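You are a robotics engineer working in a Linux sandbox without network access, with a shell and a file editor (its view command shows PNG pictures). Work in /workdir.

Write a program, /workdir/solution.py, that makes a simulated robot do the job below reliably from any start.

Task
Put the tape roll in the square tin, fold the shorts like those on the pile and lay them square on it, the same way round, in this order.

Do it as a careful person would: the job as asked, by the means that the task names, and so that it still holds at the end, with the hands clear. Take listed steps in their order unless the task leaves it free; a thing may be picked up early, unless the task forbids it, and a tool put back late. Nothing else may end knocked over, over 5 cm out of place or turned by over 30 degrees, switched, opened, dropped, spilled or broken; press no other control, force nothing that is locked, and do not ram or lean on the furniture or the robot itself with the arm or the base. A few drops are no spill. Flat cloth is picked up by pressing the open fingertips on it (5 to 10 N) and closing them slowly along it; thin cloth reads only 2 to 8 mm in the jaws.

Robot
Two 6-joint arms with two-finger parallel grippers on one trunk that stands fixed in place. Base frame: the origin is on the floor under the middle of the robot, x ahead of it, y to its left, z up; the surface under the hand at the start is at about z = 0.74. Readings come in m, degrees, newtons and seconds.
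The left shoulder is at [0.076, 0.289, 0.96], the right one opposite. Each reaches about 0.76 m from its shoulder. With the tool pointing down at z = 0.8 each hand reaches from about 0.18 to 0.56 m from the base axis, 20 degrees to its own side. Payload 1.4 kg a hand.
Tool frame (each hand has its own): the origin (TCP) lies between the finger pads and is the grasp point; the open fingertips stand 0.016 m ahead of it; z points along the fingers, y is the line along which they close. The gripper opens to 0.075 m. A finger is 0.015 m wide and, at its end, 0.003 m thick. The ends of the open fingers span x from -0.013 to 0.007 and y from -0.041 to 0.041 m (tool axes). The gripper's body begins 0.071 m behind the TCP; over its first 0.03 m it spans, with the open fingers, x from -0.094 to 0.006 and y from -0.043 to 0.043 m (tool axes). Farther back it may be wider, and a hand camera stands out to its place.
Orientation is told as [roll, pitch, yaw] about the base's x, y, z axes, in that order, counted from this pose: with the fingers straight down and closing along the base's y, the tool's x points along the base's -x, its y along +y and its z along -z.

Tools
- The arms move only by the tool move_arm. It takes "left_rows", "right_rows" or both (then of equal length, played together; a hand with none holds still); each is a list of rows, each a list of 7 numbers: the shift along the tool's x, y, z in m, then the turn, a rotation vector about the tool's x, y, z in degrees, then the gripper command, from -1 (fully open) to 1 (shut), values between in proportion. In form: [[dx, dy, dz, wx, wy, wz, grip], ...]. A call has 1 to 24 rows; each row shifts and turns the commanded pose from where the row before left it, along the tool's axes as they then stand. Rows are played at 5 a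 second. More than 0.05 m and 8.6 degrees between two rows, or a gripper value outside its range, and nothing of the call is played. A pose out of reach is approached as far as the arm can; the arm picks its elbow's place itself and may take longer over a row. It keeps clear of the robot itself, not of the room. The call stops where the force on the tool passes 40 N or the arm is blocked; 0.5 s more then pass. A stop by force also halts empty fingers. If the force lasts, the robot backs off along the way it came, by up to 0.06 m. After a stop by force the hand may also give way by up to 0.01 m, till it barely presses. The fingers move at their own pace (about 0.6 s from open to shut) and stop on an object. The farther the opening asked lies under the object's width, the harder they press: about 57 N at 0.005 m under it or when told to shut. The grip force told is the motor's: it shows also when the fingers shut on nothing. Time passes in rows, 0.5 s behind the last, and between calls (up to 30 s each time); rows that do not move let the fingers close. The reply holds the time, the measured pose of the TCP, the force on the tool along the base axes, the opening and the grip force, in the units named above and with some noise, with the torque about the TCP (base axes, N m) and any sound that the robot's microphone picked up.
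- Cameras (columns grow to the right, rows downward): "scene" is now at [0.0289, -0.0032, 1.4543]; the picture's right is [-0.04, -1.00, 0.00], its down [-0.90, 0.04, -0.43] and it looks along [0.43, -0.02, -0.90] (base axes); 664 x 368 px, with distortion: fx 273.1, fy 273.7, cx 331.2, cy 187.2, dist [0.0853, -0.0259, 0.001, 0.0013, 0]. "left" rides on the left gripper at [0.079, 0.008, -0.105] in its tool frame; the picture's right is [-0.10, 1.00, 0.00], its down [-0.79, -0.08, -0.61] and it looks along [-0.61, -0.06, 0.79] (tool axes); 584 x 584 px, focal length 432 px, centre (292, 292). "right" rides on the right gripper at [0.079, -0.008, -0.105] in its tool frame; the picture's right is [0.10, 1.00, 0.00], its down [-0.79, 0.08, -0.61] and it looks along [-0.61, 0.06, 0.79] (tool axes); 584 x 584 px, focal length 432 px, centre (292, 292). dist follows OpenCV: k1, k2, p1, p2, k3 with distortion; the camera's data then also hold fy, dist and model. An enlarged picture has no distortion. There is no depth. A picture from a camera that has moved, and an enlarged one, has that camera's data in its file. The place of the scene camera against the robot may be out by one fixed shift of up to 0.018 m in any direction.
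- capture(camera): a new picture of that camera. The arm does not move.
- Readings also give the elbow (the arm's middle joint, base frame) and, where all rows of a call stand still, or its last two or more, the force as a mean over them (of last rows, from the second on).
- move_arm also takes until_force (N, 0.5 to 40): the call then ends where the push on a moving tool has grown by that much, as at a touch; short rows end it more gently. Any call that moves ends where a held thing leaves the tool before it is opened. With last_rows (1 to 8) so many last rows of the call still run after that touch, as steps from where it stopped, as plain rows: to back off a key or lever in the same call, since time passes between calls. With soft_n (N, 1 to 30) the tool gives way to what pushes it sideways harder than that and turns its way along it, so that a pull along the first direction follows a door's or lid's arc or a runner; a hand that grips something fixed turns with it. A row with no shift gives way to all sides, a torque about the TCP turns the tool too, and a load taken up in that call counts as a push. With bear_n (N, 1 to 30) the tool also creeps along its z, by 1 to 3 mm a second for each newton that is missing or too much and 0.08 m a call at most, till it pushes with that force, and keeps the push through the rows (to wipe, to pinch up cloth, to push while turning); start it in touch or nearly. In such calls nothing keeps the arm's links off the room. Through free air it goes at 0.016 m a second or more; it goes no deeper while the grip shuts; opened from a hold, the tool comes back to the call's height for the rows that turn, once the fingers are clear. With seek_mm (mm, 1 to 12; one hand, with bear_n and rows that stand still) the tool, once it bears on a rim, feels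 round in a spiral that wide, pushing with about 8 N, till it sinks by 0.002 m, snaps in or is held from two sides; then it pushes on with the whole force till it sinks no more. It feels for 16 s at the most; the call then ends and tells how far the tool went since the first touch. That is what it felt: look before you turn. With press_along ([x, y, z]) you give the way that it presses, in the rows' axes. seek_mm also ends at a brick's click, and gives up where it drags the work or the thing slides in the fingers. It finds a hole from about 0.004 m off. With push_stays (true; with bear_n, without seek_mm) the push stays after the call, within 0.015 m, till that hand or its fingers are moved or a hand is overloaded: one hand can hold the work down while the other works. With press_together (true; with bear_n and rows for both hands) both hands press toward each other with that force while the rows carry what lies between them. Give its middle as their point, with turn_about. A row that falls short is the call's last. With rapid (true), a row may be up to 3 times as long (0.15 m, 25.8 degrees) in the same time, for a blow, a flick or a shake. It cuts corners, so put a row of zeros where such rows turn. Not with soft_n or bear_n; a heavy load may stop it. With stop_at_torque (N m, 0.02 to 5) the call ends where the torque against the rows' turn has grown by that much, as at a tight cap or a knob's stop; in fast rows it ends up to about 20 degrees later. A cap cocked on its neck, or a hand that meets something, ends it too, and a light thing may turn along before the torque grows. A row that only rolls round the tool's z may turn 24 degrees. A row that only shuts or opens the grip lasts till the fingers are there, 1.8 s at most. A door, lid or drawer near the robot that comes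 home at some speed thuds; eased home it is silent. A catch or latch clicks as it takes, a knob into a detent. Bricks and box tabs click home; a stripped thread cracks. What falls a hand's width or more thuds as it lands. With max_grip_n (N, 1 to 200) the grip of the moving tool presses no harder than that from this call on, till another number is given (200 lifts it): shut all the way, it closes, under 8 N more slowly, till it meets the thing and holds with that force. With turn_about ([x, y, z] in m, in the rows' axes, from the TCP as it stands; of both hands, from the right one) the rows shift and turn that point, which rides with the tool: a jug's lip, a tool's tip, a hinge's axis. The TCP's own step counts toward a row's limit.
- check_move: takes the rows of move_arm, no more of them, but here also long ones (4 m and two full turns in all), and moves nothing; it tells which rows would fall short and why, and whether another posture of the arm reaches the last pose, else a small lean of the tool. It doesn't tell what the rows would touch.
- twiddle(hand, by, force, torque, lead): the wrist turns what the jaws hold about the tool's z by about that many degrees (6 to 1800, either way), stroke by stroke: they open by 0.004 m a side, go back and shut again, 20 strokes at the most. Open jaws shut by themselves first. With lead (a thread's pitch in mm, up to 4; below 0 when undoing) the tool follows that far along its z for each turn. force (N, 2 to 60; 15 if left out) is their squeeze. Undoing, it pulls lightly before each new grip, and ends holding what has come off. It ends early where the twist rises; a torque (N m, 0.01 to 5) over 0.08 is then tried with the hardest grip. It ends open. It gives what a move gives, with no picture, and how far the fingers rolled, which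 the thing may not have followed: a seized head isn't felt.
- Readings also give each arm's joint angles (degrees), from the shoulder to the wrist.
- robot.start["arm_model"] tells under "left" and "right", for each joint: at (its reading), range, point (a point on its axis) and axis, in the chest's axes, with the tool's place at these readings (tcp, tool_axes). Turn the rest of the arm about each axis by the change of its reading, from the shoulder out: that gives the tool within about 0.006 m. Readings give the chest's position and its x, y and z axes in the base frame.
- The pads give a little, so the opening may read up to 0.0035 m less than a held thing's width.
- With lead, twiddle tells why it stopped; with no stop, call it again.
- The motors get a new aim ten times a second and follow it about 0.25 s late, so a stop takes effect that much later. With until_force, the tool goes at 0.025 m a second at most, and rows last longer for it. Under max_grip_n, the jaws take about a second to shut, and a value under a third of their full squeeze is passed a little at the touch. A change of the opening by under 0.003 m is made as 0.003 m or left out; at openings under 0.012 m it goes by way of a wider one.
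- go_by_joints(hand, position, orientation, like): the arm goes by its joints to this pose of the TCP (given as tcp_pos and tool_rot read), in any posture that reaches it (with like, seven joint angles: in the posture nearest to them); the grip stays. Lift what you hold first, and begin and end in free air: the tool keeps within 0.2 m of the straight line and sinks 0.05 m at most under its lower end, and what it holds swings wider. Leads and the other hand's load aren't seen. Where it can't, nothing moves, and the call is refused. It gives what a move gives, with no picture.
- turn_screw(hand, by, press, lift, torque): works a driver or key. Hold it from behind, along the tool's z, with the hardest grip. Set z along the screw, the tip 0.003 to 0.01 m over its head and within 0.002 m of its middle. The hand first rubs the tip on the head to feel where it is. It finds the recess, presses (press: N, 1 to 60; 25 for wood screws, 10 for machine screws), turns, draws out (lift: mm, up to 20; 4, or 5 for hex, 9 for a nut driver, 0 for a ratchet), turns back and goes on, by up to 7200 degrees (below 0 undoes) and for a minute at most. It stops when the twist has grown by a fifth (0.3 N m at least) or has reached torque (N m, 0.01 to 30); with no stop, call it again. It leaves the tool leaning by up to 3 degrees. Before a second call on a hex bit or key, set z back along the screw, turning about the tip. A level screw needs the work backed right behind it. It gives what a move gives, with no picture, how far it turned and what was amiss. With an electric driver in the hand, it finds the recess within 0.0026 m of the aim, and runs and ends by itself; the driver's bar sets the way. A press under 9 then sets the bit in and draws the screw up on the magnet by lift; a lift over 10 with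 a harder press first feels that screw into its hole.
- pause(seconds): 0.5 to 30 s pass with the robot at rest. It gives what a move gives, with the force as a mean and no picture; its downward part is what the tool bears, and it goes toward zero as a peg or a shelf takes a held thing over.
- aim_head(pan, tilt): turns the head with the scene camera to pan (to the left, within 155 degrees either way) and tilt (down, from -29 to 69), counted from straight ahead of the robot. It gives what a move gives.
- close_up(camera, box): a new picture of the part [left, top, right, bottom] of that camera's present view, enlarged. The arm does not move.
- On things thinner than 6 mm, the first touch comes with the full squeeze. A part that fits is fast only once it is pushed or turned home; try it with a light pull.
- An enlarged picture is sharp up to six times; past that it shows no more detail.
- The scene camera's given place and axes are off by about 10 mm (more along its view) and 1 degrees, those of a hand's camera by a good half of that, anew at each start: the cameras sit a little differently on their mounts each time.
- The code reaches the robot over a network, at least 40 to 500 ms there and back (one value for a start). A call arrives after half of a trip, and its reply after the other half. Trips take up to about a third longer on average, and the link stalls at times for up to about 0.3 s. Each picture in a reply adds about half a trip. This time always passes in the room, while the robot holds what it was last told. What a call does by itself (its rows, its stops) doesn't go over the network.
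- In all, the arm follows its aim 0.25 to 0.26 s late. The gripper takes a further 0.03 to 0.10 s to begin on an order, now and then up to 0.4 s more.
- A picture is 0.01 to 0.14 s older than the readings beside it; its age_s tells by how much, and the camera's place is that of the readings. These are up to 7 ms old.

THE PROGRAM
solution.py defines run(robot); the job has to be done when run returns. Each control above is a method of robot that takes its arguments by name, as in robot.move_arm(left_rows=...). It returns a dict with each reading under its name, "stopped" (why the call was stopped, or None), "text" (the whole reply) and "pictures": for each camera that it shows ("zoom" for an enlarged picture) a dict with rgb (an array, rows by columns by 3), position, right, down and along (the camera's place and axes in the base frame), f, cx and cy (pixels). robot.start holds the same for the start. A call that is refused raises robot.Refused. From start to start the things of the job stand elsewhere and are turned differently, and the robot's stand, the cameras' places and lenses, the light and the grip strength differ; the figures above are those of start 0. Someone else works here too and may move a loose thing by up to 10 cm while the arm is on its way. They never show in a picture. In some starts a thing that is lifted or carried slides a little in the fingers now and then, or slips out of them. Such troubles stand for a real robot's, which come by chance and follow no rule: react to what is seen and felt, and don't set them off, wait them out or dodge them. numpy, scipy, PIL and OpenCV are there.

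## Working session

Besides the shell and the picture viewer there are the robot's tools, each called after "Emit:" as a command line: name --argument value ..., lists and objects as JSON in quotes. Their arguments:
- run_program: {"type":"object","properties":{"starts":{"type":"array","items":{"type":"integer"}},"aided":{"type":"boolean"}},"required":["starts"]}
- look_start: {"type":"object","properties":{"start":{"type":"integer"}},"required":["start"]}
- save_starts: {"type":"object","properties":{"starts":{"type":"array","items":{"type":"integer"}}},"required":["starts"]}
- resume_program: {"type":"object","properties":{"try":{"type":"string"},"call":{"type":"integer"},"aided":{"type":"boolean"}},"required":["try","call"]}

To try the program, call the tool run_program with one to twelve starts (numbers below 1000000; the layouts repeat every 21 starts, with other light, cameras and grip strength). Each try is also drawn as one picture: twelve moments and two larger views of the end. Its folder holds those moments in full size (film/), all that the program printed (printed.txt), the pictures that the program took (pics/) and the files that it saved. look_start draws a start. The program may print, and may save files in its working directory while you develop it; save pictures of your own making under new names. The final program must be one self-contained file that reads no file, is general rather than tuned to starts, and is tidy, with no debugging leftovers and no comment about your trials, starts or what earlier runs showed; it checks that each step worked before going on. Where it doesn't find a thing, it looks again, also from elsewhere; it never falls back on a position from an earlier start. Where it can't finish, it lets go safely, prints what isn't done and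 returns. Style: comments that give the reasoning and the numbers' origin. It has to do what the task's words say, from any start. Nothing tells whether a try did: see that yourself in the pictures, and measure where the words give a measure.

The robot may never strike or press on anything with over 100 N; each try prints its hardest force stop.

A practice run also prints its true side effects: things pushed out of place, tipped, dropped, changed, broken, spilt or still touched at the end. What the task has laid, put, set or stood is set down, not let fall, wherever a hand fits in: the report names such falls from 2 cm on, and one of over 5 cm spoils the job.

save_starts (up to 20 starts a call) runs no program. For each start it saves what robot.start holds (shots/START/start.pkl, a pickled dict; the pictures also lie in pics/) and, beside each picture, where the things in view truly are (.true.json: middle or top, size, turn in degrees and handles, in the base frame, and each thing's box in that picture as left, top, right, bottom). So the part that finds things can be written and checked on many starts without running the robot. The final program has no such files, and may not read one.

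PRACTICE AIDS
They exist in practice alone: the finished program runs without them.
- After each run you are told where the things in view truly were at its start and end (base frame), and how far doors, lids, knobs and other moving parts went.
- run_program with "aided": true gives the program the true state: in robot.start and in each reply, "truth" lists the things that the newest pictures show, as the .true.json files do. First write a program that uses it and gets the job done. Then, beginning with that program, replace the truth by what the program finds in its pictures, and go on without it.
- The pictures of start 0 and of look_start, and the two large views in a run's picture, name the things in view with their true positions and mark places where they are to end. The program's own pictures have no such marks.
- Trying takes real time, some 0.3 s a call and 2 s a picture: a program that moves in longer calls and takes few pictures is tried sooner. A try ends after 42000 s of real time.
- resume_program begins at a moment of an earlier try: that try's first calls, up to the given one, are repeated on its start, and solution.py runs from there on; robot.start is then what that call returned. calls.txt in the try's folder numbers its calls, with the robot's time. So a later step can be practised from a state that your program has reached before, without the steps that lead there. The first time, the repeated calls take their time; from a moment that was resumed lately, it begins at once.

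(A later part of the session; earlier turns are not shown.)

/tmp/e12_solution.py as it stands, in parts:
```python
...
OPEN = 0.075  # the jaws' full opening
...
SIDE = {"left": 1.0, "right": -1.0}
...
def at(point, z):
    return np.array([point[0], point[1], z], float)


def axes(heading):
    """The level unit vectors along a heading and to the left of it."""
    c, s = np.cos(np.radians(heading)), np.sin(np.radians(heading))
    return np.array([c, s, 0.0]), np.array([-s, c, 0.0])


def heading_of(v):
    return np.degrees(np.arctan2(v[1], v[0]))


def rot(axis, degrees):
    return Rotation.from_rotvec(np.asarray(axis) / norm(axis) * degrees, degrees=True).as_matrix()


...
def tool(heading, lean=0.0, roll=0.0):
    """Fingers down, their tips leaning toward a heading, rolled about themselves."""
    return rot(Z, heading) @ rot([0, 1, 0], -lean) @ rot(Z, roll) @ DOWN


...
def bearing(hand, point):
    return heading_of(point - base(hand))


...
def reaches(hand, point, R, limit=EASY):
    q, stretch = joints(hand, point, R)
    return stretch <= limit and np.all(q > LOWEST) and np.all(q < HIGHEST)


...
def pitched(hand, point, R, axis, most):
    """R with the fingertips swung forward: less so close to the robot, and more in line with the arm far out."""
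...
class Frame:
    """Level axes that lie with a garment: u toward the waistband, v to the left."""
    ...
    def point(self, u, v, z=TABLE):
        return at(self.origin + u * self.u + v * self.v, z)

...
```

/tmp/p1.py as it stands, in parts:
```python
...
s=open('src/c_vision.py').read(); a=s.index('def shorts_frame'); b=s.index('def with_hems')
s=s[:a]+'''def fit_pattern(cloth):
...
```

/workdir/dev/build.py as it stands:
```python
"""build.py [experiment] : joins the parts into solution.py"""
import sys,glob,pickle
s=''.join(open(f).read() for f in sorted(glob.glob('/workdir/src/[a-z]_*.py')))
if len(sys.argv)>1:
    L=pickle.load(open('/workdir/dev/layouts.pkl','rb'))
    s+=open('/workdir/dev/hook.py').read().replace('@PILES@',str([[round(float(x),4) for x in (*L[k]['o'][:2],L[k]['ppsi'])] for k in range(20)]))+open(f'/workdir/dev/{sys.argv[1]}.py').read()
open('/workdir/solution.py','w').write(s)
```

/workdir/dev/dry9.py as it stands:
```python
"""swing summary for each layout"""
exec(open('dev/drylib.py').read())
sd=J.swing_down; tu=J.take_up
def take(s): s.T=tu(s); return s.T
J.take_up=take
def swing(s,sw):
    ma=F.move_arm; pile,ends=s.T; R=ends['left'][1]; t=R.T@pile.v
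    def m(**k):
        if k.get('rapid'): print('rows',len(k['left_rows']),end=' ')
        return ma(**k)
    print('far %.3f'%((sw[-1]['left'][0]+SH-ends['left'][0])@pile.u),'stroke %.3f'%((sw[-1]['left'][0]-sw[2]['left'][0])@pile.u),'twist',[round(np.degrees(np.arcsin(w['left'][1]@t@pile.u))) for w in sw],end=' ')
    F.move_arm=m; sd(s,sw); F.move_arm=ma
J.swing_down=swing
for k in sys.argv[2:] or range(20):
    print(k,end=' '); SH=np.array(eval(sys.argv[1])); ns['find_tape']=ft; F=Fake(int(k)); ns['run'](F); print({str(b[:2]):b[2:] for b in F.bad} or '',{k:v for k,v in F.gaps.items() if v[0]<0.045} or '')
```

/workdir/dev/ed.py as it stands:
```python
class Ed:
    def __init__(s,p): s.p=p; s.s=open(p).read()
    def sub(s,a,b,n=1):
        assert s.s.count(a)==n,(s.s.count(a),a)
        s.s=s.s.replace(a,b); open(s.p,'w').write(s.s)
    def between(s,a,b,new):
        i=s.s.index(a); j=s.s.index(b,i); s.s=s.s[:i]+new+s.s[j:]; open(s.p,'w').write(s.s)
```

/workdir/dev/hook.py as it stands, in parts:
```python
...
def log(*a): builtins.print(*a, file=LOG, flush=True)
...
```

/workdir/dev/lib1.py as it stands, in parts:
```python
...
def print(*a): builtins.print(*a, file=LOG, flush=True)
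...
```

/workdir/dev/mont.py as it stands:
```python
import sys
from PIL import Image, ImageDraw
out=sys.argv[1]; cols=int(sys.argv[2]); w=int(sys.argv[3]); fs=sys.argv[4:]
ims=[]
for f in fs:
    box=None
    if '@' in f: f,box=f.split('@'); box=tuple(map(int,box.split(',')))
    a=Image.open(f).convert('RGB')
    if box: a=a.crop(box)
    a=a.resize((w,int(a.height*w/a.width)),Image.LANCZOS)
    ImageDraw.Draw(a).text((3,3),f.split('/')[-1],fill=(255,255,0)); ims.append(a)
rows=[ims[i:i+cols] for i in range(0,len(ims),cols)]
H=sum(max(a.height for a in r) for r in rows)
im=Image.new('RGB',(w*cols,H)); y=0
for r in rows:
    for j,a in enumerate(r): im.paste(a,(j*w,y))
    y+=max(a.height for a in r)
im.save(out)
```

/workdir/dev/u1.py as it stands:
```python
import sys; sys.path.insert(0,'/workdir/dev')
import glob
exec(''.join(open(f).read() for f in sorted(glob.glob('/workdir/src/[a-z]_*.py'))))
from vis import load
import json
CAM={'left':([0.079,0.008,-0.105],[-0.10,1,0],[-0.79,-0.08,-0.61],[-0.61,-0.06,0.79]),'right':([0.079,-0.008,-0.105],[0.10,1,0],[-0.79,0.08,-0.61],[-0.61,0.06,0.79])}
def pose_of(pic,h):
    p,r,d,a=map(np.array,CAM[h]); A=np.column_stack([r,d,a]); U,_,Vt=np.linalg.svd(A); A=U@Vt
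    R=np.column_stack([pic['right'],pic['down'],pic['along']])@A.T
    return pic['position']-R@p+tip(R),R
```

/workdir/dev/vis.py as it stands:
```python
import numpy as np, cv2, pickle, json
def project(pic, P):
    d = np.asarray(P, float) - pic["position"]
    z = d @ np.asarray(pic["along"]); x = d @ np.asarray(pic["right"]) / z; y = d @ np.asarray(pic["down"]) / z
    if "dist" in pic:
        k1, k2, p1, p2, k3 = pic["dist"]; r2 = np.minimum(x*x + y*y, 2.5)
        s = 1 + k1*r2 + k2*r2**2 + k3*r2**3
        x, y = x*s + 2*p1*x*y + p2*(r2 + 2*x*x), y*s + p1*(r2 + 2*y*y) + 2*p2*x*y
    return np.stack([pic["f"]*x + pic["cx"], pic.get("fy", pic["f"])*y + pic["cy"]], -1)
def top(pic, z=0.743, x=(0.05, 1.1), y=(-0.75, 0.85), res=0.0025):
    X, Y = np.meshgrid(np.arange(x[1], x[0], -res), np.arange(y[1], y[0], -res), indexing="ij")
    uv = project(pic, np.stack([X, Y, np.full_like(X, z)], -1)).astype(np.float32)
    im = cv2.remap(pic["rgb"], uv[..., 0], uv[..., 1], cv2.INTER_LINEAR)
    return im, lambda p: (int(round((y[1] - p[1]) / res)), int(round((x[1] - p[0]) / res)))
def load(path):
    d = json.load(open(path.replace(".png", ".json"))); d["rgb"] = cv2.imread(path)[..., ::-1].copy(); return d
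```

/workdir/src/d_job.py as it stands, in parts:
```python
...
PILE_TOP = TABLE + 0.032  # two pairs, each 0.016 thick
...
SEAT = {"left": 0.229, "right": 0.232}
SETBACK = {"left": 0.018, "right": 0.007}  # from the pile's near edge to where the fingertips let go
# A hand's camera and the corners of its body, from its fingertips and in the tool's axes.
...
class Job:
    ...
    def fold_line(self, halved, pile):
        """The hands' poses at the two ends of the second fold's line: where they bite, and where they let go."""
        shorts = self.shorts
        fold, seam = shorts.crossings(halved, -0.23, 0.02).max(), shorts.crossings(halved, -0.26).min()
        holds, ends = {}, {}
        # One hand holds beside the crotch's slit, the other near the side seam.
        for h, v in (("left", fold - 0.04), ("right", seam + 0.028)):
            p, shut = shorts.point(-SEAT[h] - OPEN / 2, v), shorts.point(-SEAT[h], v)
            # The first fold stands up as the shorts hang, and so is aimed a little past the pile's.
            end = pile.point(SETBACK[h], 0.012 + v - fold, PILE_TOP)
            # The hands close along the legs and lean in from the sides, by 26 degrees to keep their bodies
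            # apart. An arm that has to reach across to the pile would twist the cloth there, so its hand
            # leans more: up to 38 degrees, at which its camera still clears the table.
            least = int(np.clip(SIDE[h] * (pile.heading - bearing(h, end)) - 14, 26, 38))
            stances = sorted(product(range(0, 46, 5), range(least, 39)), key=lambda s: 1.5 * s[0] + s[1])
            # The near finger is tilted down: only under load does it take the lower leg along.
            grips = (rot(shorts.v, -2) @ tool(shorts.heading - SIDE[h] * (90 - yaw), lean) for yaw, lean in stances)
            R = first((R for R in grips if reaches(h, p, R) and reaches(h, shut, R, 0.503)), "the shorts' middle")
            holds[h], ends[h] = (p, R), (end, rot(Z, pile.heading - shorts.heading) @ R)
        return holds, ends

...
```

```bash
cd /workdir && python dev/f1.py 059 | head -7; for d in runs/059*; do echo == $d; grep -E 'pinch.* r |notch|^end|corners|landed' $d/log.txt | cut -c1-150; done; python dev/piles.py 059 -1 3 0.0009
```

```text
L start reach wu wv du dv | HLu HLv HLz WLu WLv Nv
15 267 0.483   -8   -6  -4 -11 |  0.5  0.4  1.9 | -0.7  1.4 -0.2
 0 252 0.486   -8   -6   1  -8 |  1.2 -0.5  2.1 | -0.4  1.5 -0.5
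12 180 0.493  -10   -7   1   2 |  0.3 -1.2  1.4 | -0.6  1.4 -0.3
 6 258 0.518  -16   -9   1 -11 |  1.3  1.7  2.3 | -0.4  3.9  0.2
 6 279 0.525  -16   -9   0 -10 |  0.1  1.0  2.1 | -0.6  1.3 -0.4
 6 195 0.526  -16   -9   2 -12 | -0.3  1.0  1.7 | -1.1  1.4 -0.6
== runs/059_start180
  pinch l w=4.4 d=(11,-2,9) r=[-2  6  1] r w=7.5 d=(1,-0,-9) r=[1 9 0]
notch 13.0
landed (70,-25) (44,65)
end HL(17.5,-28.8,3.3) HR(19.5,-31.4,2.9) WR(27.3,-17.6,3.3) WL(25.8,-17.9,5.0) N(25.2,1.1,5.3) top 0.807 0.32 w (749,749)
corners [[0.1, -1.2], [-1.1, -27.6], [19.5, -31.4], [25.3, 1.0], [11.3, -13.5]]
== runs/059_start195
  pinch l w=7.6 d=(10,-3,4) r=[-3  7  1] r w=4.7 d=(-5,-1,-3) r=[ 0  9 -1]
notch 52.0
landed (102,-30) (61,45)
end HL(18.0,-27.1,3.3) HR(18.8,-30.3,3.2) WR(28.2,-19.8,3.2) WL(25.6,-18.1,5.1) N(26.5,-0.1,3.9) top 0.813 0.31 w (747,750)
corners [[26.5, -0.1], [0.1, 0.1], [0.6, -27.0], [18.8, -30.3], [11.7, -12.9]]
== runs/059_start252
  pinch l w=7.4 d=(8,-1,-4) r=[-1  7  1] r w=3.7 d=(8,-0,2) r=[ 1  7 -1]
notch 61.814237842102365
landed (74,-42) (62,34)
end HL(15.2,-32.1,1.6) HR(19.3,-31.4,3.1) WR(27.5,-17.9,3.4) WL(25.7,-17.7,4.9) N(26.0,0.5,5.3) top 0.802 0.33 w (750,750)
corners [[26.2, 0.6], [0.6, 0.4], [-0.9, -28.3], [19.3, -31.4], [11.4, -13.3]]
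== runs/059_start258
  pinch l w=8.0 d=(15,-6,12) r=[-4  6  1] r w=5.2 d=(-7,-1,-3) r=[ 0 10 -1]
notch 42.42640687119285
landed (100,-38) (56,44)
end HL(15.5,-25.3,3.3) HR(20.3,-29.6,2.4) WR(28.5,-19.9,2.8) WL(26.2,-16.5,4.9) N(27.0,-0.1,3.7) top 0.799 0.33 w (750,749)
corners [[26.7, 0.6], [0.5, 0.5], [1.1, -28.0], [20.3, -29.6], [12.0, -12.9]]
== runs/059_start267
  pinch l w=8.7 d=(16,-7,6) r=[-2  6  1] r w=8.0 d=(14,-4,-2) r=[ 2  5 -1]
notch 54.0
landed (140,-40) (78,49)
end HL(18.5,-28.3,3.3) HR(21.6,-29.8,3.7) WR(26.6,-19.6,3.6) WL(24.7,-19.4,5.0) N(25.9,-0.6,5.2) top 0.803 0.31 w (750,747)
corners [[25.9, -0.6], [1.0, 0.6], [-1.5, -26.0], [21.6, -29.8], [11.8, -13.3]]
== runs/059_start279
  pinch l w=6.6 d=(15,-5,9) r=[-4  6  1] r w=4.2 d=(1,-4,-4) r=[-1  9 -1]
notch 52.392747589718944
landed (90,-36) (59,42)
end HL(14.5,-28.5,3.3) HR(17.5,-30.8,3.3) WR(29.0,-17.0,3.2) WL(25.8,-18.4,4.9) N(26.7,0.1,5.8) top 0.809 0.32 w (749,749)
corners [[26.9, 0.8], [0.1, 0.1], [-0.6, -27.0], [17.5, -30.8], [11.5, -12.6]]
```

View /workdir/m0.png

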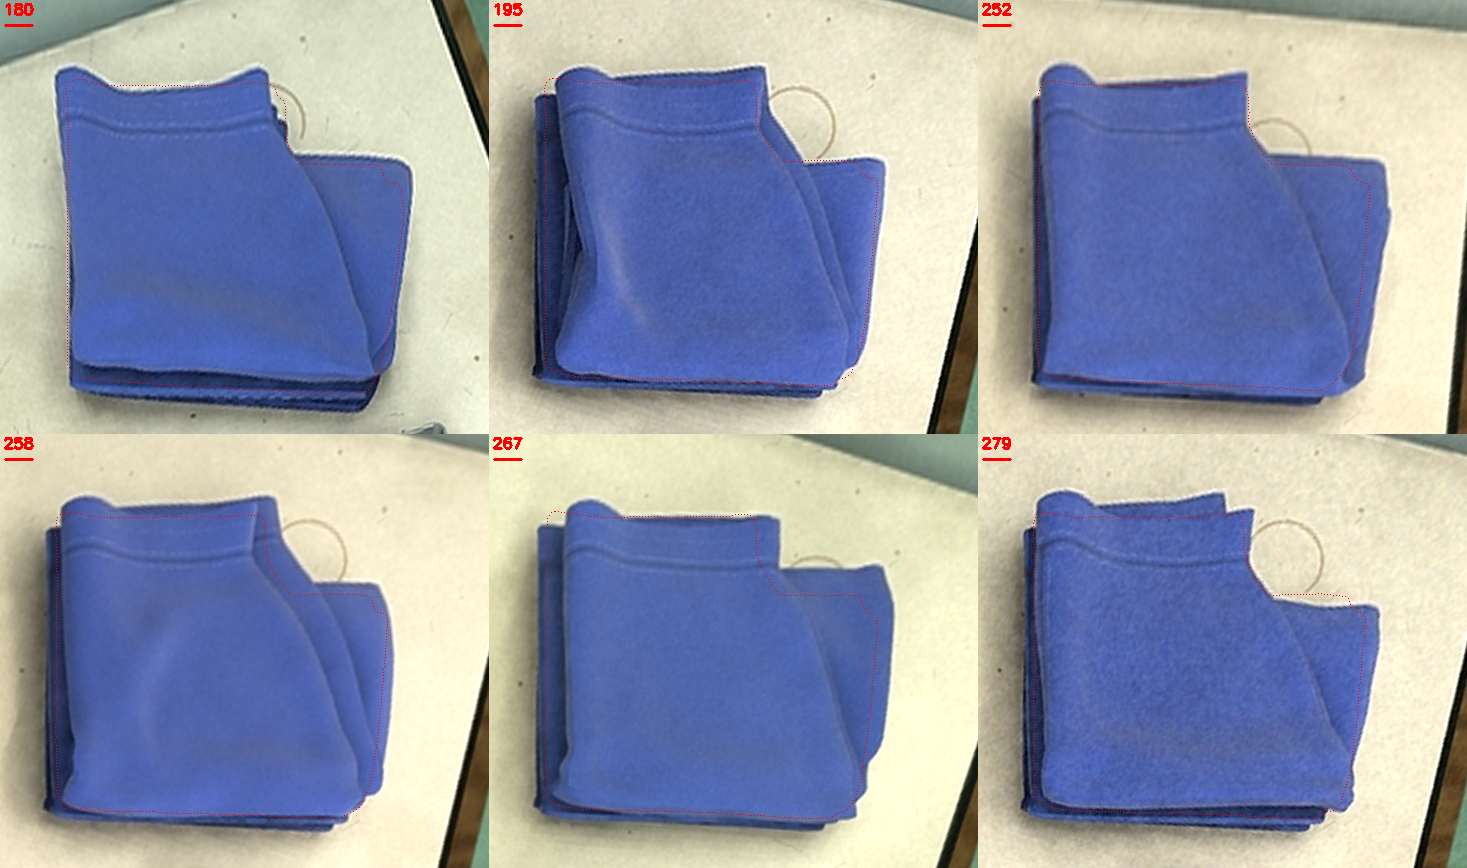

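```bash
cd /workdir && f=""; for d in 040_start280 043_start280 040_start281; do f="$f $(ls runs/$d/pics/*right.png | tail -3 | sed -n '1p;3p') $(ls runs/$d/pics/*zoom.png | tail -2)"; done; python dev/mont.py m0.png 4 420 $f
```

```text
(no output)
```

View /workdir/m0.png

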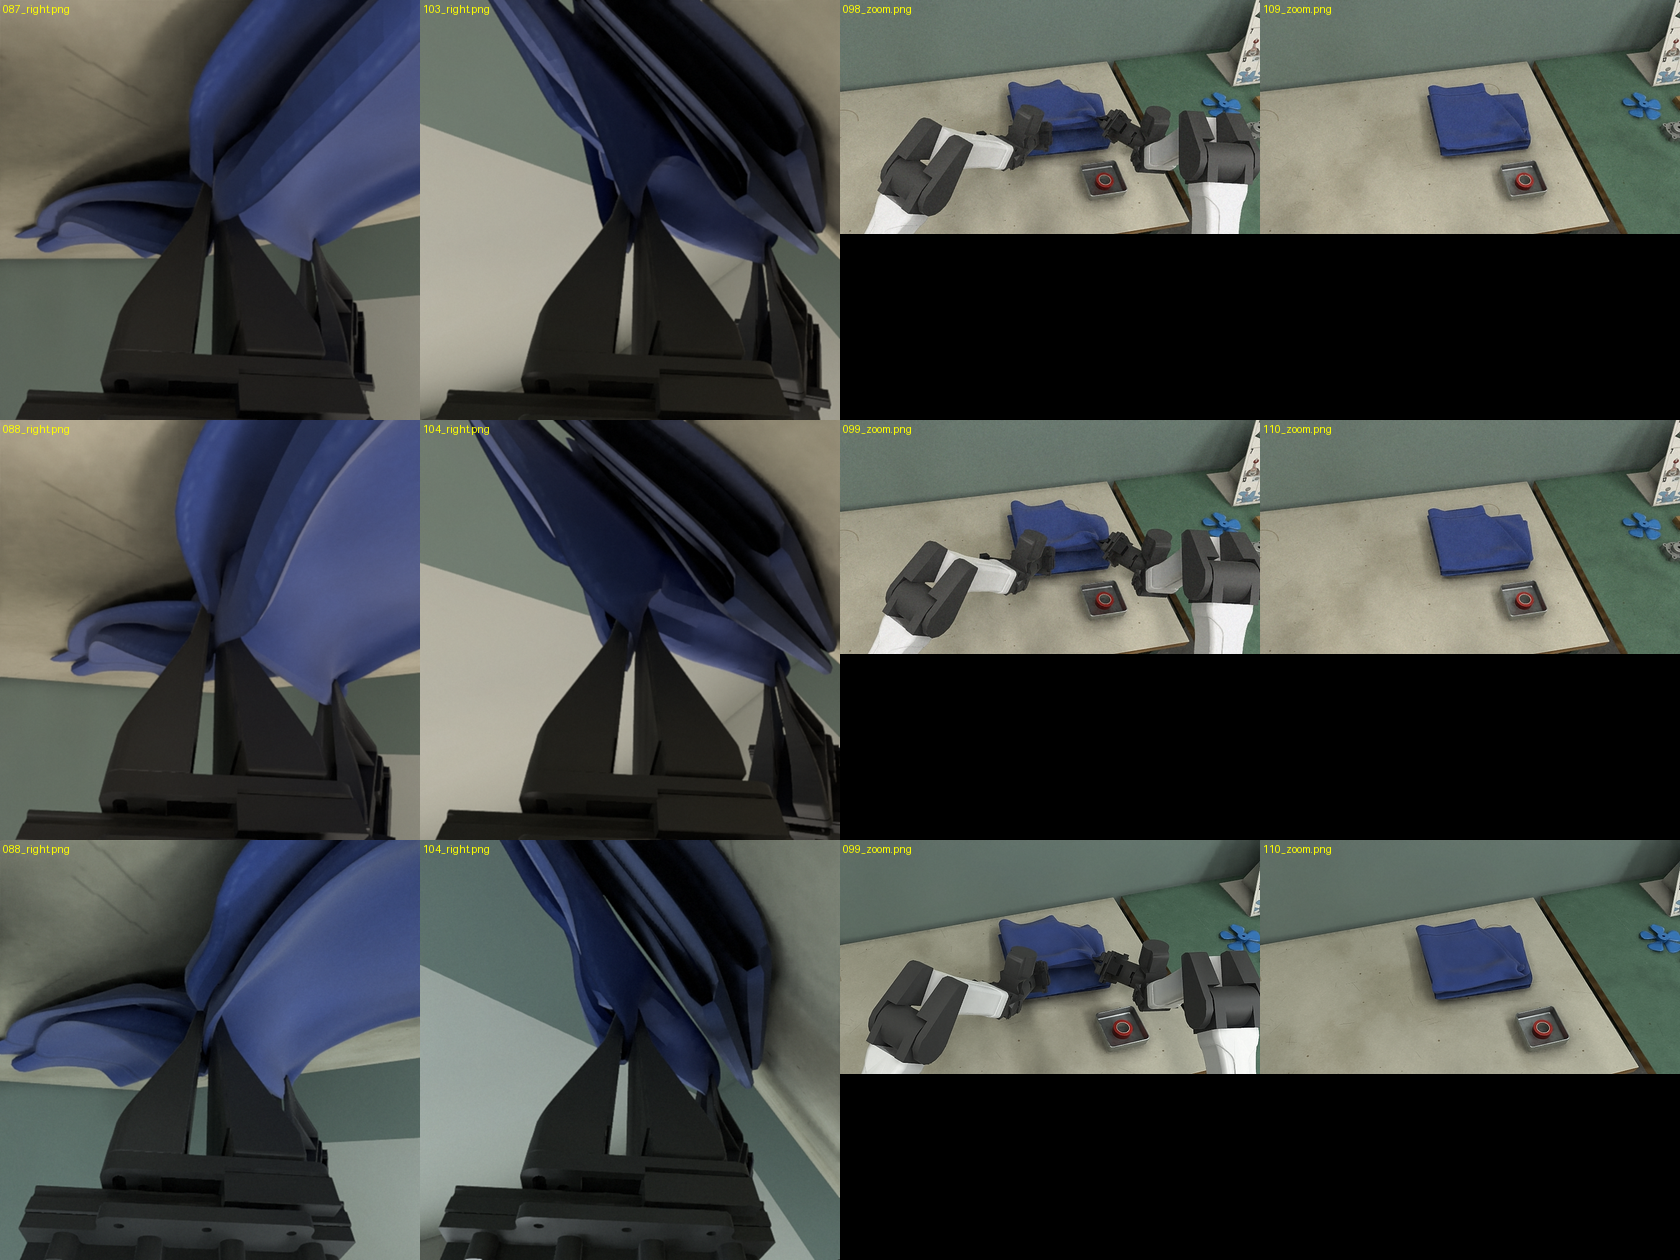

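```bash
cd /workdir && python dev/build.py && cat dev/tw.py dev/tops.py dev/drylib.py | head -120; python dev/tw.py | head -30
```

```text
exec(open('/workdir/dev/u1.py').read())
import pickle
L=pickle.load(open('dev/layouts.pkl','rb'))
for k in (0,6,15,13,7,18):
    pile=Frame(None,at(L[k]['o'],0),L[k]['ppsi']); h='left'
    end=pile.point(0.018,-0.028,PILE_TOP); print('L',k,np.round(end,3),round(pile.heading-bearing(h,end)-14))
    for lean in (38,42,46):
        R=rot(pile.v,-2)@tool(pile.heading-90,lean); out=[]
        for far,z in ((0,0.018),(0.05,0.026),(0.05,0.067),(0.075,0.067),(0.095,0.067),(0.05,0.32),(0.095,0.32)):
            p=end+far*pile.u+z*Z
            try:
                Q=pitched(h,p,R,pile.v,np.interp(z,[0.02,0.12],[55,70])); line=Q@R.T@pile.v
                out.append((round(heading_of(line)-heading_of(pile.v)),round(np.degrees(np.arcsin(line[2])))))
            except Failed: out.append(None)
        print('  lean',lean,out)
"""tops.py run idx [cols] : top-down views round the shorts from the idx-th zoom of each start of a run"""
import sys, glob, json, re, numpy as np, cv2
sys.path.insert(0,'dev'); from vis import *
run=sys.argv[1]; idx=[int(i) for i in sys.argv[2].split(',')]; cols=int(sys.argv[3]); hx=float(sys.argv[4]); hy=float(sys.argv[5]); res=float(sys.argv[6]) if len(sys.argv)>6 else 0.0016
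ds=sorted(glob.glob(f'runs/{run}_start*'),key=lambda d:int(d.split('start')[1]))
ims=[]
for i in idx:
  for d in ds:
    zs=sorted(glob.glob(d+'/pics/*zoom.png'))
    H,W=int(2*hx/res),int(2*hy/res)
    if not -len(zs)<=i<len(zs): ims.append(np.zeros((H,W,3),np.uint8)); continue
    pic=load(zs[i]); im,_=top(pic,z=0.755,x=(0.1,0.9),y=(-0.12,0.6),res=0.005); f=im.astype(int)
    m=(f[...,2]>f[...,1]+25).astype(np.uint8); m=cv2.erode(m,np.ones((5,5))); n,lab,st,ce=cv2.connectedComponentsWithStats(m); k=1+np.argmax(st[1:,4])
    cx=0.9-(st[k,1]+st[k,3]/2)*0.005; cy=0.6-(st[k,0]+st[k,2]/2)*0.005
    im,_=top(pic,z=0.755,x=(cx-hx,cx+hx),y=(cy-hy,cy+hy),res=res); im=cv2.resize(im,(W,H))
    im=np.clip(255*(im/255.)**0.8*1.35,0,255).astype(np.uint8)
    cv2.putText(im,d.split('start')[1],(3,14),0,0.5,(255,0,0),2); ims.append(im)
while len(ims)%cols: ims.append(np.zeros_like(ims[0]))
cv2.imwrite('m0.png',np.vstack([np.hstack(ims[i:i+cols]) for i in range(0,len(ims),cols)])[...,::-1])
"""dry run of solution.py with a perfect robot and faked hand vision"""
import sys, json, pickle, glob, numpy as np, cv2
ns={}; exec(compile(open('solution.py').read(),'solution.py','exec'),ns)
from scipy.spatial.transform import Rotation as Rot
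def balls(h,p,R):
    g=ns; q,_=g['joints'](h,p+g['tip'](R),R); out,ac=g['axes'](q[0]); up,fo,li=(g['rot'](ac,-r)@out for r in (90-q[1],103.76-q[1]-q[2],90-q[1]-q[2]-q[3]))
    S=g['base'](h)+0.02*out; E=S+0.264*up; W=E+0.2522*fo; V=W+0.074*li; t=np.linspace(0,1,8)[:,None]; T=lambda x,z:p+R@[x,0,z]
    return [(n,a+t*(b-a),r) for n,a,b,r in (('up',S,E,.045),('fore',E,W,.035),('wr',W,V,.04),('j6',V,T(-.044,-.11),.035),('body',T(-.075,-.085),T(-.01,-.085),.025),('cam',T(0,-.1),T(.079,-.105),.015))]
def gap(A,B): return min((round(float(np.linalg.norm(a[:,None]-b,axis=2).min()-r-s),3),n,m) for n,a,r in balls('left',*A) for m,b,s in balls('right',*B))
class Fake:
    class Refused(Exception): pass
    def __init__(s,k):
        s.start=pickle.load(open(f'shots/{k}/start.pkl','rb')); s.start['truth']=json.load(open(f'shots/{k}/pics/000_scene.true.json'))['things']
        s.start['pictures']['scene']=pickle.load(open(f'runs/013_start{k}/data.pkl','rb'))['park','scene']['pic'] if k>7 else pickle.load(open(f'runs/003_start{k+21}/views.pkl','rb'))['scene']['pictures']['scene']
        s.r=dict(s.start); s.t=0; s.n=0; s.bad=[]; s.gaps={}
        s.P={h:(np.array(s.r[h+'_tcp_pos']),Rot.from_euler('xyz',s.r[h+'_tool_rot'],degrees=True).as_matrix()@ns['DOWN']) for h in ('left','right')}
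    def move_arm(s,left_rows=None,right_rows=None,rapid=False,**kw):
        k=3 if rapid else 1; s.r=dict(s.r); s.n+=1; tr={h:[s.P[h]]*24 for h in s.P}
        for h,rows in (('left',left_rows),('right',right_rows)):
            if not rows: continue
            assert len(rows)<=24; p,R=s.P[h]
            for i,r in enumerate(rows):
                assert np.linalg.norm(r[:3])<=0.05*k and np.linalg.norm(r[3:6])<=8.6*k and -1<=r[6]<=1,r
                p=p+R@r[:3]; R=R@Rot.from_rotvec(r[3:6],degrees=True).as_matrix()
                tr[h][i]=(p,R); q,L=ns['joints'](h,p+ns['tip'](R),R)
                if L>0.514 or (abs(q[3:])>[88,88,118]).any():
                    import traceback; s.bad.append((h[0],[f.name for f in traceback.extract_stack() if f.name not in ('g','play','move_arm','run','<module>')][-3:],round(L,3),q[3:].round()))
            s.P[h]=(p,R); s.r[h+'_tcp_pos']=list(p); s.r[h+'_tool_rot']=list(Rot.from_matrix(R@ns['DOWN']).as_euler('xyz',degrees=True)); n=len(rows)
            if kw.get('max_grip_n'): s.tape=kw['max_grip_n']<100
            s.r[h+'_width']=max(0.049 if s.__dict__.get('tape') else 0.014,(1-rows[-1][6])*0.0375)
        import traceback; w='/'.join([f.name for f in traceback.extract_stack() if f.name not in ('g','play','move_arm','run','<module>')][:2])
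        s.gaps[w]=min([s.gaps.get(w,(1,))]+[gap(tr['left'][i],tr['right'][i])+(i,n) for i in range(n)])
        s.t+=0.2*n+0.8; s.r['time']=s.t
        return s.r
    def __getattr__(s,n): return lambda **kw: s.r
J=ns['Job']; ns['fringe']=lambda *a:9; ns['locate']=lambda pic,p,R,g,**k:(p+SH*(not k),R); ns['mount_error']=lambda *a:np.zeros(3); J.centre_over=lambda s,f,w:True; J.waist_offset=lambda s,p:0.0; J.check_stack=lambda s,p:s.arms.park()
ft=ns['find_tape']; pt=J.place_tape; pi=J.pinch
def place(s,tin): pt(s,tin); ns['find_tape']=lambda pic,**k: tin[0]
def pinch(s,poses,*a,**k):
    r=pi(s,poses,*a,**k); pic=F.r['pictures']['scene']
    if not F.__dict__.get('half'):
        F.half=True; f=ns['fit_pattern'](max(ns['cloths'](pic,0.003,0.007),key=lambda c:c.area))[0]; pic['rgb']=pic['rgb'].copy()
        cv2.fillPoly(pic['rgb'],[ns['project'](pic,[f.point(a,b) for a,b in ((0.05,0.005),(0.05,0.4),(-0.55,0.4),(-0.55,0.005))]).astype(np.int32)],(150,145,125))
    return r
J.place_tape=place; J.pinch=pinch
if 0:
    SH=np.array(eval(sys.argv[1])); ns['find_tape']=ft; F=Fake(int(k)); ns['run'](F); print(k,'t',round(F.t),'calls',F.n,len(F.bad),{str(b[:2]):b[2:] for b in F.bad} or '',{k:v for k,v in F.gaps.items() if v[0]<0.045} or '')
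L 0 [ 0.558 -0.207  0.772] 34
  lean 38 [(0, 0), (-8, 2), (-3, 0), (-9, 2), None, (-9, -4), None]
  lean 42 [(0, 0), (-4, 2), (0, 0), (-6, 2), None, (-6, -4), None]
  lean 46 [(0, 0), (-1, 1), (0, 0), (-7, 5), None, (-4, -3), None]
L 6 [ 0.542 -0.237  0.772] 50
  lean 38 [(-11, 1), (-20, 3), (-16, 1), (-23, 3), (-22, 3), (-20, -6), (-25, -6)]
  lean 42 [(-7, 1), (-16, 3), (-11, 1), (-18, 3), (-18, 3), (-17, -6), (-21, -6)]
  lean 46 [(-2, 0), (-12, 3), (-7, 1), (-15, 3), (-14, 3), (-13, -5), (-18, -6)]
L 15 [ 0.442 -0.28   0.772] 47
  lean 38 [(0, 0), (-5, 0), (-2, 0), (-6, 0), (-10, 1), (-9, -4), (-15, -5)]
  lean 42 [(0, 0), (0, 0), (0, 0), (-2, 0), (-7, 1), (-7, -3), (-12, -5)]
  lean 46 [(0, 0), (0, 0), (0, 0), (0, 0), (-2, 0), (-4, -2), (-9, -5)]
L 13 [ 0.46  -0.208  0.772] 58
  lean 38 [(0, 0), (0, 0), (0, 0), (0, 0), (0, 0), (-3, -1), (-4, -2)]
  lean 42 [(0, 0), (0, 0), (0, 0), (0, 0), (0, 0), (-1, 0), (-2, -1)]
  lean 46 [(0, 0), (0, 0), (0, 0), (0, 0), (0, 0), (0, 0), (0, 0)]
L 7 [ 0.595 -0.039  0.772] 29
  lean 38 [(0, 0), (0, 0), (0, 0), (0, 0), (0, 0), (0, 0), (0, 0)]
  lean 42 [(0, 0), (0, 0), (0, 0), (0, 0), (0, 0), (0, 0), (0, 0)]
  lean 46 [(0, 0), (0, 0), (0, 0), (0, 0), (0, 0), (0, 0), (0, 0)]
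L 18 [ 0.503 -0.177  0.772] 41
  lean 38 [(0, 0), (0, 0), (0, 0), (0, 0), (0, 0), (0, 0), (-2, -1)]
  lean 42 [(0, 0), (0, 0), (0, 0), (0, 0), (0, 0), (0, 0), (-1, -1)]
  lean 46 [(0, 0), (0, 0), (0, 0), (0, 0), (0, 0), (0, 0), (0, 0)]
```

```bash
cd /workdir && cat > dev/tw2.py <<'E'
exec(open('/workdir/dev/u1.py').read())
import pickle
L=pickle.load(open('dev/layouts.pkl','rb'))
tops={}
for r in ('034','035','036','037','040','043','059'):
    for d in glob.glob(f'runs/{r}_start*'):
        t=open(d+'/log.txt').read(); m=re.findall(r'\nend .* top ([\d.]+)',t)
        if m: tops.setdefault(int(t.split()[1]),[]).append(round(1000*float(m[0]))-800)
for k in range(20):
    t=[t for t in json.load(open(f'shots/{k}/pics/000_scene.true.json'))['things'] if t['name']=='blue work shorts'][0]; C=np.array(t['own_corners'])
    hem=at((C[0]+C[1])/2,0); hd=heading_of((C[2]+C[3])/2-hem); shorts=Frame(None,hem+0.47*axes(hd)[0],hd)
    pile=Frame(None,at(L[k]['o'],0),L[k]['ppsi']); out=[]
    for h,v in (('left',-0.04),('right',-0.253)):
        p, shut = shorts.point(-SEAT[h] - OPEN / 2, v), shorts.point(-SEAT[h], v)
        end = pile.point(SETBACK[h], 0.012 + v, PILE_TOP)
        least = int(np.clip(SIDE[h] * (pile.heading - bearing(h, end)) - 14, 26, 38))
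        stances = sorted(product(range(0, 46, 5), range(least, 39)), key=lambda s: 1.5 * s[0] + s[1])
        for yaw,lean in stances:
            R=rot(shorts.v, -2) @ tool(shorts.heading - SIDE[h] * (90 - yaw), lean)
            if reaches(h, p, R) and reaches(h, shut, R, 0.503): break
        tl=[]
        for R_ in (rot(Z,pile.heading-shorts.heading)@R, rot(Z,pile.heading-shorts.heading-SIDE[h]*yaw)@R):
          for far,z in ((0,0.018),(0.05,0.026)):
            Q=pitched(h,end+far*pile.u+z*Z,R_,pile.v,55); tl.append(round(np.degrees(np.arcsin(Q[:,1]@pile.v))))
        out.append(f'{h[0]} yaw {yaw:2d} lean {lean} tilt {str(tl):20s}')
    print(f'L{k:2d}',*out,tops.get(k))
E
python dev/tw2.py
```

```text
L 0 l yaw  0 lean 34 tilt [0, -6, 0, -6]       r yaw  0 lean 26 tilt [0, 0, 0, 0]         [3, 3, 2]
L 1 l yaw  0 lean 28 tilt [0, 0, 0, 0]         r yaw  0 lean 26 tilt [0, 0, 0, 0]         [2, 2]
L 2 l yaw  0 lean 37 tilt [0, 0, 0, 0]         r yaw  0 lean 26 tilt [0, 0, 0, 0]         [8]
L 3 l yaw  0 lean 38 tilt [0, 0, 0, 0]         r yaw  0 lean 26 tilt [1, 0, 1, 0]         [3]
L 4 l yaw  0 lean 26 tilt [0, 0, 0, 0]         r yaw  0 lean 26 tilt [0, 0, 0, 0]         [2]
L 5 l yaw  0 lean 26 tilt [0, 0, 0, 0]         r yaw  0 lean 26 tilt [0, 0, 0, 0]         [7, 1, 7]
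L 6 l yaw  0 lean 38 tilt [-6, -9, -6, -9]     r yaw  0 lean 26 tilt [3, 2, 3, 2]         [3, 2, 13, 13, -1, 9]
L 7 l yaw  0 lean 29 tilt [0, 0, 0, 0]         r yaw 30 lean 38 tilt [30, 30, 0, 0]       [4, 0, 24, 19]
L 8 l yaw  0 lean 26 tilt [0, 0, 0, 0]         r yaw 25 lean 36 tilt [25, 25, 0, 0]       [5, 12, 14, 13]
L 9 l yaw  0 lean 38 tilt [0, 0, 0, 0]         r yaw  0 lean 26 tilt [6, 4, 6, 4]         [4]
L10 l yaw  0 lean 38 tilt [0, 0, 0, 0]         r yaw  0 lean 26 tilt [0, 0, 0, 0]         [8, 4]
L11 l yaw  0 lean 38 tilt [0, 0, 0, 0]         r yaw  0 lean 26 tilt [0, 0, 0, 0]         [5, 1]
L12 l yaw  0 lean 26 tilt [0, -3, 0, -3]       r yaw  5 lean 37 tilt [5, 5, 0, 0]         [6, 9, 6, 7]
L13 l yaw  0 lean 38 tilt [0, 0, 0, 0]         r yaw  0 lean 26 tilt [4, 3, 4, 3]         [5, 10, 4]
L14 l yaw  0 lean 38 tilt [0, 0, 0, 0]         r yaw  0 lean 26 tilt [1, 0, 1, 0]         [5, 1]
L15 l yaw  0 lean 38 tilt [0, -3, 0, -3]       r yaw  0 lean 26 tilt [4, 3, 4, 3]         [1, 0, 3]
L16 l yaw  0 lean 35 tilt [0, 0, 0, 0]         r yaw  0 lean 26 tilt [0, 0, 0, 0]         [2, 4]
L17 l yaw  0 lean 36 tilt [0, 0, 0, 0]         r yaw  0 lean 26 tilt [0, 0, 0, 0]         [8, 0]
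L18 l yaw  0 lean 38 tilt [0, 0, 0, 0]         r yaw  0 lean 26 tilt [0, 0, 0, 0]         [7]
L19 l yaw  0 lean 26 tilt [0, 0, 0, 0]         r yaw 15 lean 37 tilt [15, 15, 0, 0]       [0, 6, 13]
```

```bash
cd /workdir && python - <<'E'
exec(open('dev/ed.py').read())
e=Ed('src/d_job.py')
e.sub('''            holds[h], ends[h] = (p, R), (end, rot(Z, pile.heading - shorts.heading) @ R)
''','''            # Jaws that had to bite askew come down square, or they would hold their corner up.
            holds[h], ends[h] = (p, R), (end, rot(Z, pile.heading - heading_of(SIDE[h] * R[:, 1])) @ R)
''')
e.sub('SETBACK = {"left": 0.018, "right": 0.007}','SETBACK = {"left": 0.015, "right": 0.005}')
E
python dev/build.py && python dev/dry9.py 0,0,0 | cut -c1-200; python dev/build.py e6
```

```text
0 far 0.075 stroke 0.220 twist [9, 0, 0, 0, 16, 7, 12] rows 6  
1 far 0.120 stroke 0.220 twist [0, 0, 0, 0, 3, 0, 0] rows 6  
2 far 0.130 stroke 0.220 twist [0, 0, 0, 0, 0, 0, 0] rows 6  
3 far 0.120 stroke 0.220 twist [0, 0, 0, 0, 2, 0, 0] rows 6  
4 far 0.120 stroke 0.220 twist [1, 0, 0, 0, 3, 0, 0] rows 6  
5 far 0.120 stroke 0.220 twist [0, 0, 0, 0, 0, 0, 0] rows 6  
6 far 0.095 stroke 0.220 twist [19, 8, 6, 9, 23, 17, 26] rows 6  
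7 far 0.120 stroke 0.220 twist [5, 0, 0, 0, 10, 2, 5] rows 6  
8 far 0.120 stroke 0.220 twist [0, 0, 0, 0, 3, 0, 0] rows 6  
9 far 0.155 stroke 0.178 twist [2, 0, 0, 0, 4, 0, 0] rows 6  
10 far 0.120 stroke 0.220 twist [0, 0, 0, 0, 0, 0, 0] rows 6  
11 far 0.120 stroke 0.220 twist [0, 0, 0, 0, 0, 0, 0] rows 6  
12 far 0.050 stroke 0.220 twist [0, 0, 0, 0, -1, 0, 0] rows 6  
13 far 0.120 stroke 0.220 twist [2, 0, 1, 0, 3, 0, 0] rows 6  
14 far 0.120 stroke 0.220 twist [0, 0, 0, 0, 1, 0, 0] rows 6  
15 far 0.132 stroke 0.220 twist [16, 4, 2, 5, 21, 14, 18] rows 6  
16 far 0.135 stroke 0.220 twist [0, 0, 0, 0, 0, 0, 0] rows 6  
17 far 0.120 stroke 0.220 twist [0, 0, 0, 0, 0, 0, 0] rows 6  
18 far 0.120 stroke 0.220 twist [1, 0, 0, 0, 5, 0, 0] rows 6  
19 far 0.100 stroke 0.220 twist [3, 0, 0, 0, 9, 3, 6] rows 6  
```

Emit:
run_program --starts '[280,281,271,259,260,250]' --aided true

```text
start 280: the program ran to its end; ended at 133 s after 94 calls; force stops 1, the hardest at 40 N; side effects: none; picture: runs/060_start280/film.png
truly, at the start (base frame, m): tape roll middle [0.437, -0.116, 0.749], turned -74.0 degrees; tin top [0.491, -0.24, 0.744], turned -80.0 degrees; blue work shorts middle [0.512, 0.333, 0.743], its own corners (two of the hem, then the upper outer ends) [[0.22, 0.602, 0.747], [0.334, -0.022, 0.746], [0.785, 0.181, 0.747], [0.713, 0.568, 0.751]], the middle of its top edge [0.749, 0.376, 0.742], 100% lying open; square tin middle [0.491, -0.24, 0.755], turned -80.0 degrees
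truly, at the end (base frame, m): tape roll middle [0.49, -0.246, 0.753], turned -76.0 degrees; tin top [0.491, -0.24, 0.744], turned -80.0 degrees; blue work shorts middle [0.706, -0.109, 0.782], its own corners (two of the hem, then the upper outer ends) [[0.792, -0.275, 0.774], [0.821, -0.255, 0.786], [0.87, -0.145, 0.775], [0.85, -0.146, 0.79]], the middle of its top edge [0.835, 0.045, 0.789], 31% lying open

start 281: the program ran to its end; ended at 138 s after 93 calls; force stops 0; side effects: none; picture: runs/060_start281/film.png
truly, at the start (base frame, m): tape roll middle [0.397, -0.056, 0.749], turned 12.0 degrees; tin top [0.491, -0.241, 0.744], turned -76.0 degrees; blue work shorts middle [0.477, 0.333, 0.743], its own corners (two of the hem, then the upper outer ends) [[0.171, 0.584, 0.747], [0.322, -0.032, 0.746], [0.759, 0.198, 0.747], [0.665, 0.579, 0.751]], the middle of its top edge [0.712, 0.39, 0.742], 100% lying open; square tin middle [0.491, -0.241, 0.755], turned -76.0 degrees
truly, at the end (base frame, m): tape roll middle [0.491, -0.243, 0.753], turned -22.0 degrees; tin top [0.491, -0.241, 0.744], turned -76.0 degrees; blue work shorts middle [0.729, -0.068, 0.781], its own corners (two of the hem, then the upper outer ends) [[0.831, -0.231, 0.775], [0.853, -0.218, 0.784], [0.888, -0.097, 0.775], [0.863, -0.107, 0.792]], the middle of its top edge [0.843, 0.085, 0.792], 31% lying open

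start 271: the program ran to its end; ended at 136 s after 95 calls; force stops 0; side effects: none; picture: runs/060_start271/film.png
truly, at the start (base frame, m): tape roll middle [0.459, -0.12, 0.749], turned 123.0 degrees; tin top [0.455, -0.255, 0.744], turned -85.0 degrees; blue work shorts middle [0.532, 0.313, 0.743], its own corners (two of the hem, then the upper outer ends) [[0.268, 0.609, 0.747], [0.321, -0.023, 0.746], [0.789, 0.135, 0.747], [0.756, 0.527, 0.751]], the middle of its top edge [0.773, 0.333, 0.742], 100% lying open; square tin middle [0.455, -0.255, 0.755], turned -85.0 degrees
truly, at the end (base frame, m): tape roll middle [0.46, -0.259, 0.753], turned 119.0 degrees; tin top [0.455, -0.255, 0.744], turned -85.0 degrees; blue work shorts middle [0.76, -0.091, 0.782], its own corners (two of the hem, then the upper outer ends) [[0.827, -0.264, 0.773], [0.88, -0.233, 0.776], [0.908, -0.161, 0.777], [0.89, -0.153, 0.795]], the middle of its top edge [0.908, 0.034, 0.788], 32% lying open

start 259: the program ran to its end; ended at 141 s after 96 calls; force stops 0; side effects: none; picture: runs/060_start259/film.png
truly, at the start (base frame, m): tape roll middle [0.437, -0.116, 0.749], turned -74.0 degrees; tin top [0.491, -0.24, 0.744], turned -80.0 degrees; blue work shorts middle [0.512, 0.333, 0.743], its own corners (two of the hem, then the upper outer ends) [[0.22, 0.602, 0.747], [0.334, -0.022, 0.746], [0.785, 0.181, 0.747], [0.713, 0.568, 0.751]], the middle of its top edge [0.749, 0.376, 0.742], 100% lying open; square tin middle [0.491, -0.24, 0.755], turned -80.0 degrees
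truly, at the end (base frame, m): tape roll middle [0.494, -0.251, 0.753], turned -104.0 degrees; tin top [0.491, -0.24, 0.744], turned -80.0 degrees; blue work shorts middle [0.706, -0.119, 0.781], its own corners (two of the hem, then the upper outer ends) [[0.787, -0.289, 0.766], [0.825, -0.27, 0.776], [0.87, -0.144, 0.775], [0.854, -0.143, 0.792]], the middle of its top edge [0.823, 0.045, 0.788], 32% lying open

start 260: the program ran to its end; ended at 134 s after 90 calls; force stops 0; side effects: none; picture: runs/060_start260/film.png
truly, at the start (base frame, m): tape roll middle [0.397, -0.056, 0.749], turned 12.0 degrees; blue work shorts middle [0.477, 0.333, 0.743], its own corners (two of the hem, then the upper outer ends) [[0.171, 0.584, 0.747], [0.322, -0.032, 0.746], [0.759, 0.198, 0.747], [0.665, 0.579, 0.751]], the middle of its top edge [0.712, 0.39, 0.742], 100% lying open; square tin middle [0.491, -0.241, 0.755], turned -76.0 degrees
truly, at the end (base frame, m): tape roll middle [0.492, -0.242, 0.753], turned -25.0 degrees; tin top [0.491, -0.241, 0.744], turned -76.0 degrees; blue work shorts middle [0.728, -0.067, 0.781], its own corners (two of the hem, then the upper outer ends) [[0.819, -0.233, 0.774], [0.855, -0.214, 0.774], [0.89, -0.099, 0.775], [0.868, -0.091, 0.792]], the middle of its top edge [0.84, 0.092, 0.784], 32% lying open

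start 250: the program ran to its end; ended at 130 s after 96 calls; force stops 0; side effects: none; picture: runs/060_start250/film.png
truly, at the start (base frame, m): tape roll middle [0.459, -0.12, 0.749], turned 123.0 degrees; tin top [0.455, -0.255, 0.744], turned -85.0 degrees; blue work shorts middle [0.532, 0.313, 0.743], its own corners (two of the hem, then the upper outer ends) [[0.268, 0.609, 0.747], [0.321, -0.023, 0.746], [0.789, 0.135, 0.747], [0.756, 0.527, 0.751]], the middle of its top edge [0.773, 0.333, 0.742], 100% lying open; square tin middle [0.455, -0.255, 0.755], turned -85.0 degrees
truly, at the end (base frame, m): tape roll middle [0.455, -0.26, 0.753], turned 129.0 degrees; tin top [0.455, -0.255, 0.744], turned -85.0 degrees; blue work shorts middle [0.76, -0.087, 0.781], its own corners (two of the hem, then the upper outer ends) [[0.834, -0.256, 0.773], [0.858, -0.243, 0.782], [0.914, -0.151, 0.776], [0.896, -0.148, 0.791]], the middle of its top edge [0.911, 0.041, 0.791], 32% lying open
```

```bash
cd /workdir && for d in runs/060*; do echo == $d $(grep -c 'None' $d/log.txt); grep -E '^end|corners|^at r' $d/log.txt | cut -c1-150; done; python dev/piles.py 060 -1 3 0.0009
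```

```text
== runs/060_start250 0
at r (56,-238,34)
at r (23,-228,23)
end HL(17.5,-29.8,3.3) HR(20.0,-28.6,4.2) WR(26.1,-19.8,3.6) WL(24.4,-19.4,5.1) N(26.9,-0.6,5.1) top 0.8 0.32 w (750,746)
corners [[-0.1, 0.7], [-1.9, -25.4], [20.0, -28.6], [26.9, -0.6], [11.1, -12.5]]
== runs/060_start259 1
at r (54,-226,34)
at r (24,-232,22)
end HL(15.9,-31.0,2.6) HR(19.9,-29.9,3.6) WR(26.8,-18.3,3.5) WL(25.2,-17.9,5.2) N(25.7,1.1,4.8) top 0.808 0.32 w (750,747)
corners [[25.7, 1.1], [-0.3, -0.2], [-0.5, -27.2], [19.9, -29.9], [11.1, -12.8]]
== runs/060_start260 1
at r (55,-225,35)
at r (28,-232,23)
end HL(16.8,-31.0,3.4) HR(20.7,-29.9,3.4) WR(26.7,-19.5,3.5) WL(24.7,-18.2,5.2) N(26.1,0.3,4.4) top 0.803 0.32 w (745,749)
corners [[1.2, 0.8], [-1.7, -25.1], [20.7, -29.9], [26.1, 0.3], [11.6, -12.8]]
== runs/060_start271 0
at r (56,-238,29)
at r (25,-224,20)
end HL(16.8,-30.6,3.3) HR(22.3,-27.8,3.6) WR(25.5,-20.7,3.7) WL(23.7,-19.8,5.5) N(26.6,-1.3,4.8) top 0.814 0.32 w (747,750)
corners [[0.5, 1.0], [-1.5, -25.2], [22.3, -27.8], [26.6, -1.3], [11.1, -12.9]]
== runs/060_start280 0
at r (46,-228,39)
at r (24,-229,26)
end HL(16.6,-29.7,3.4) HR(19.8,-28.3,4.6) WR(26.7,-18.4,3.5) WL(24.8,-18.2,5.0) N(26.9,0.9,4.9) top 0.822 0.31 w (750,750)
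corners [[0.0, 1.3], [-0.2, -26.0], [19.8, -28.3], [26.9, 0.9], [11.3, -11.8]]
== runs/060_start281 0
at r (55,-225,31)
at r (26,-222,24)
end HL(18.0,-31.0,3.5) HR(20.5,-30.3,4.4) WR(26.6,-19.2,3.5) WL(23.9,-19.7,5.2) N(26.2,-0.5,5.2) top 0.802 0.31 w (747,744)
corners [[0.8, 0.1], [-1.6, -24.9], [20.5, -30.3], [26.4, -0.5], [11.7, -12.9]]
```

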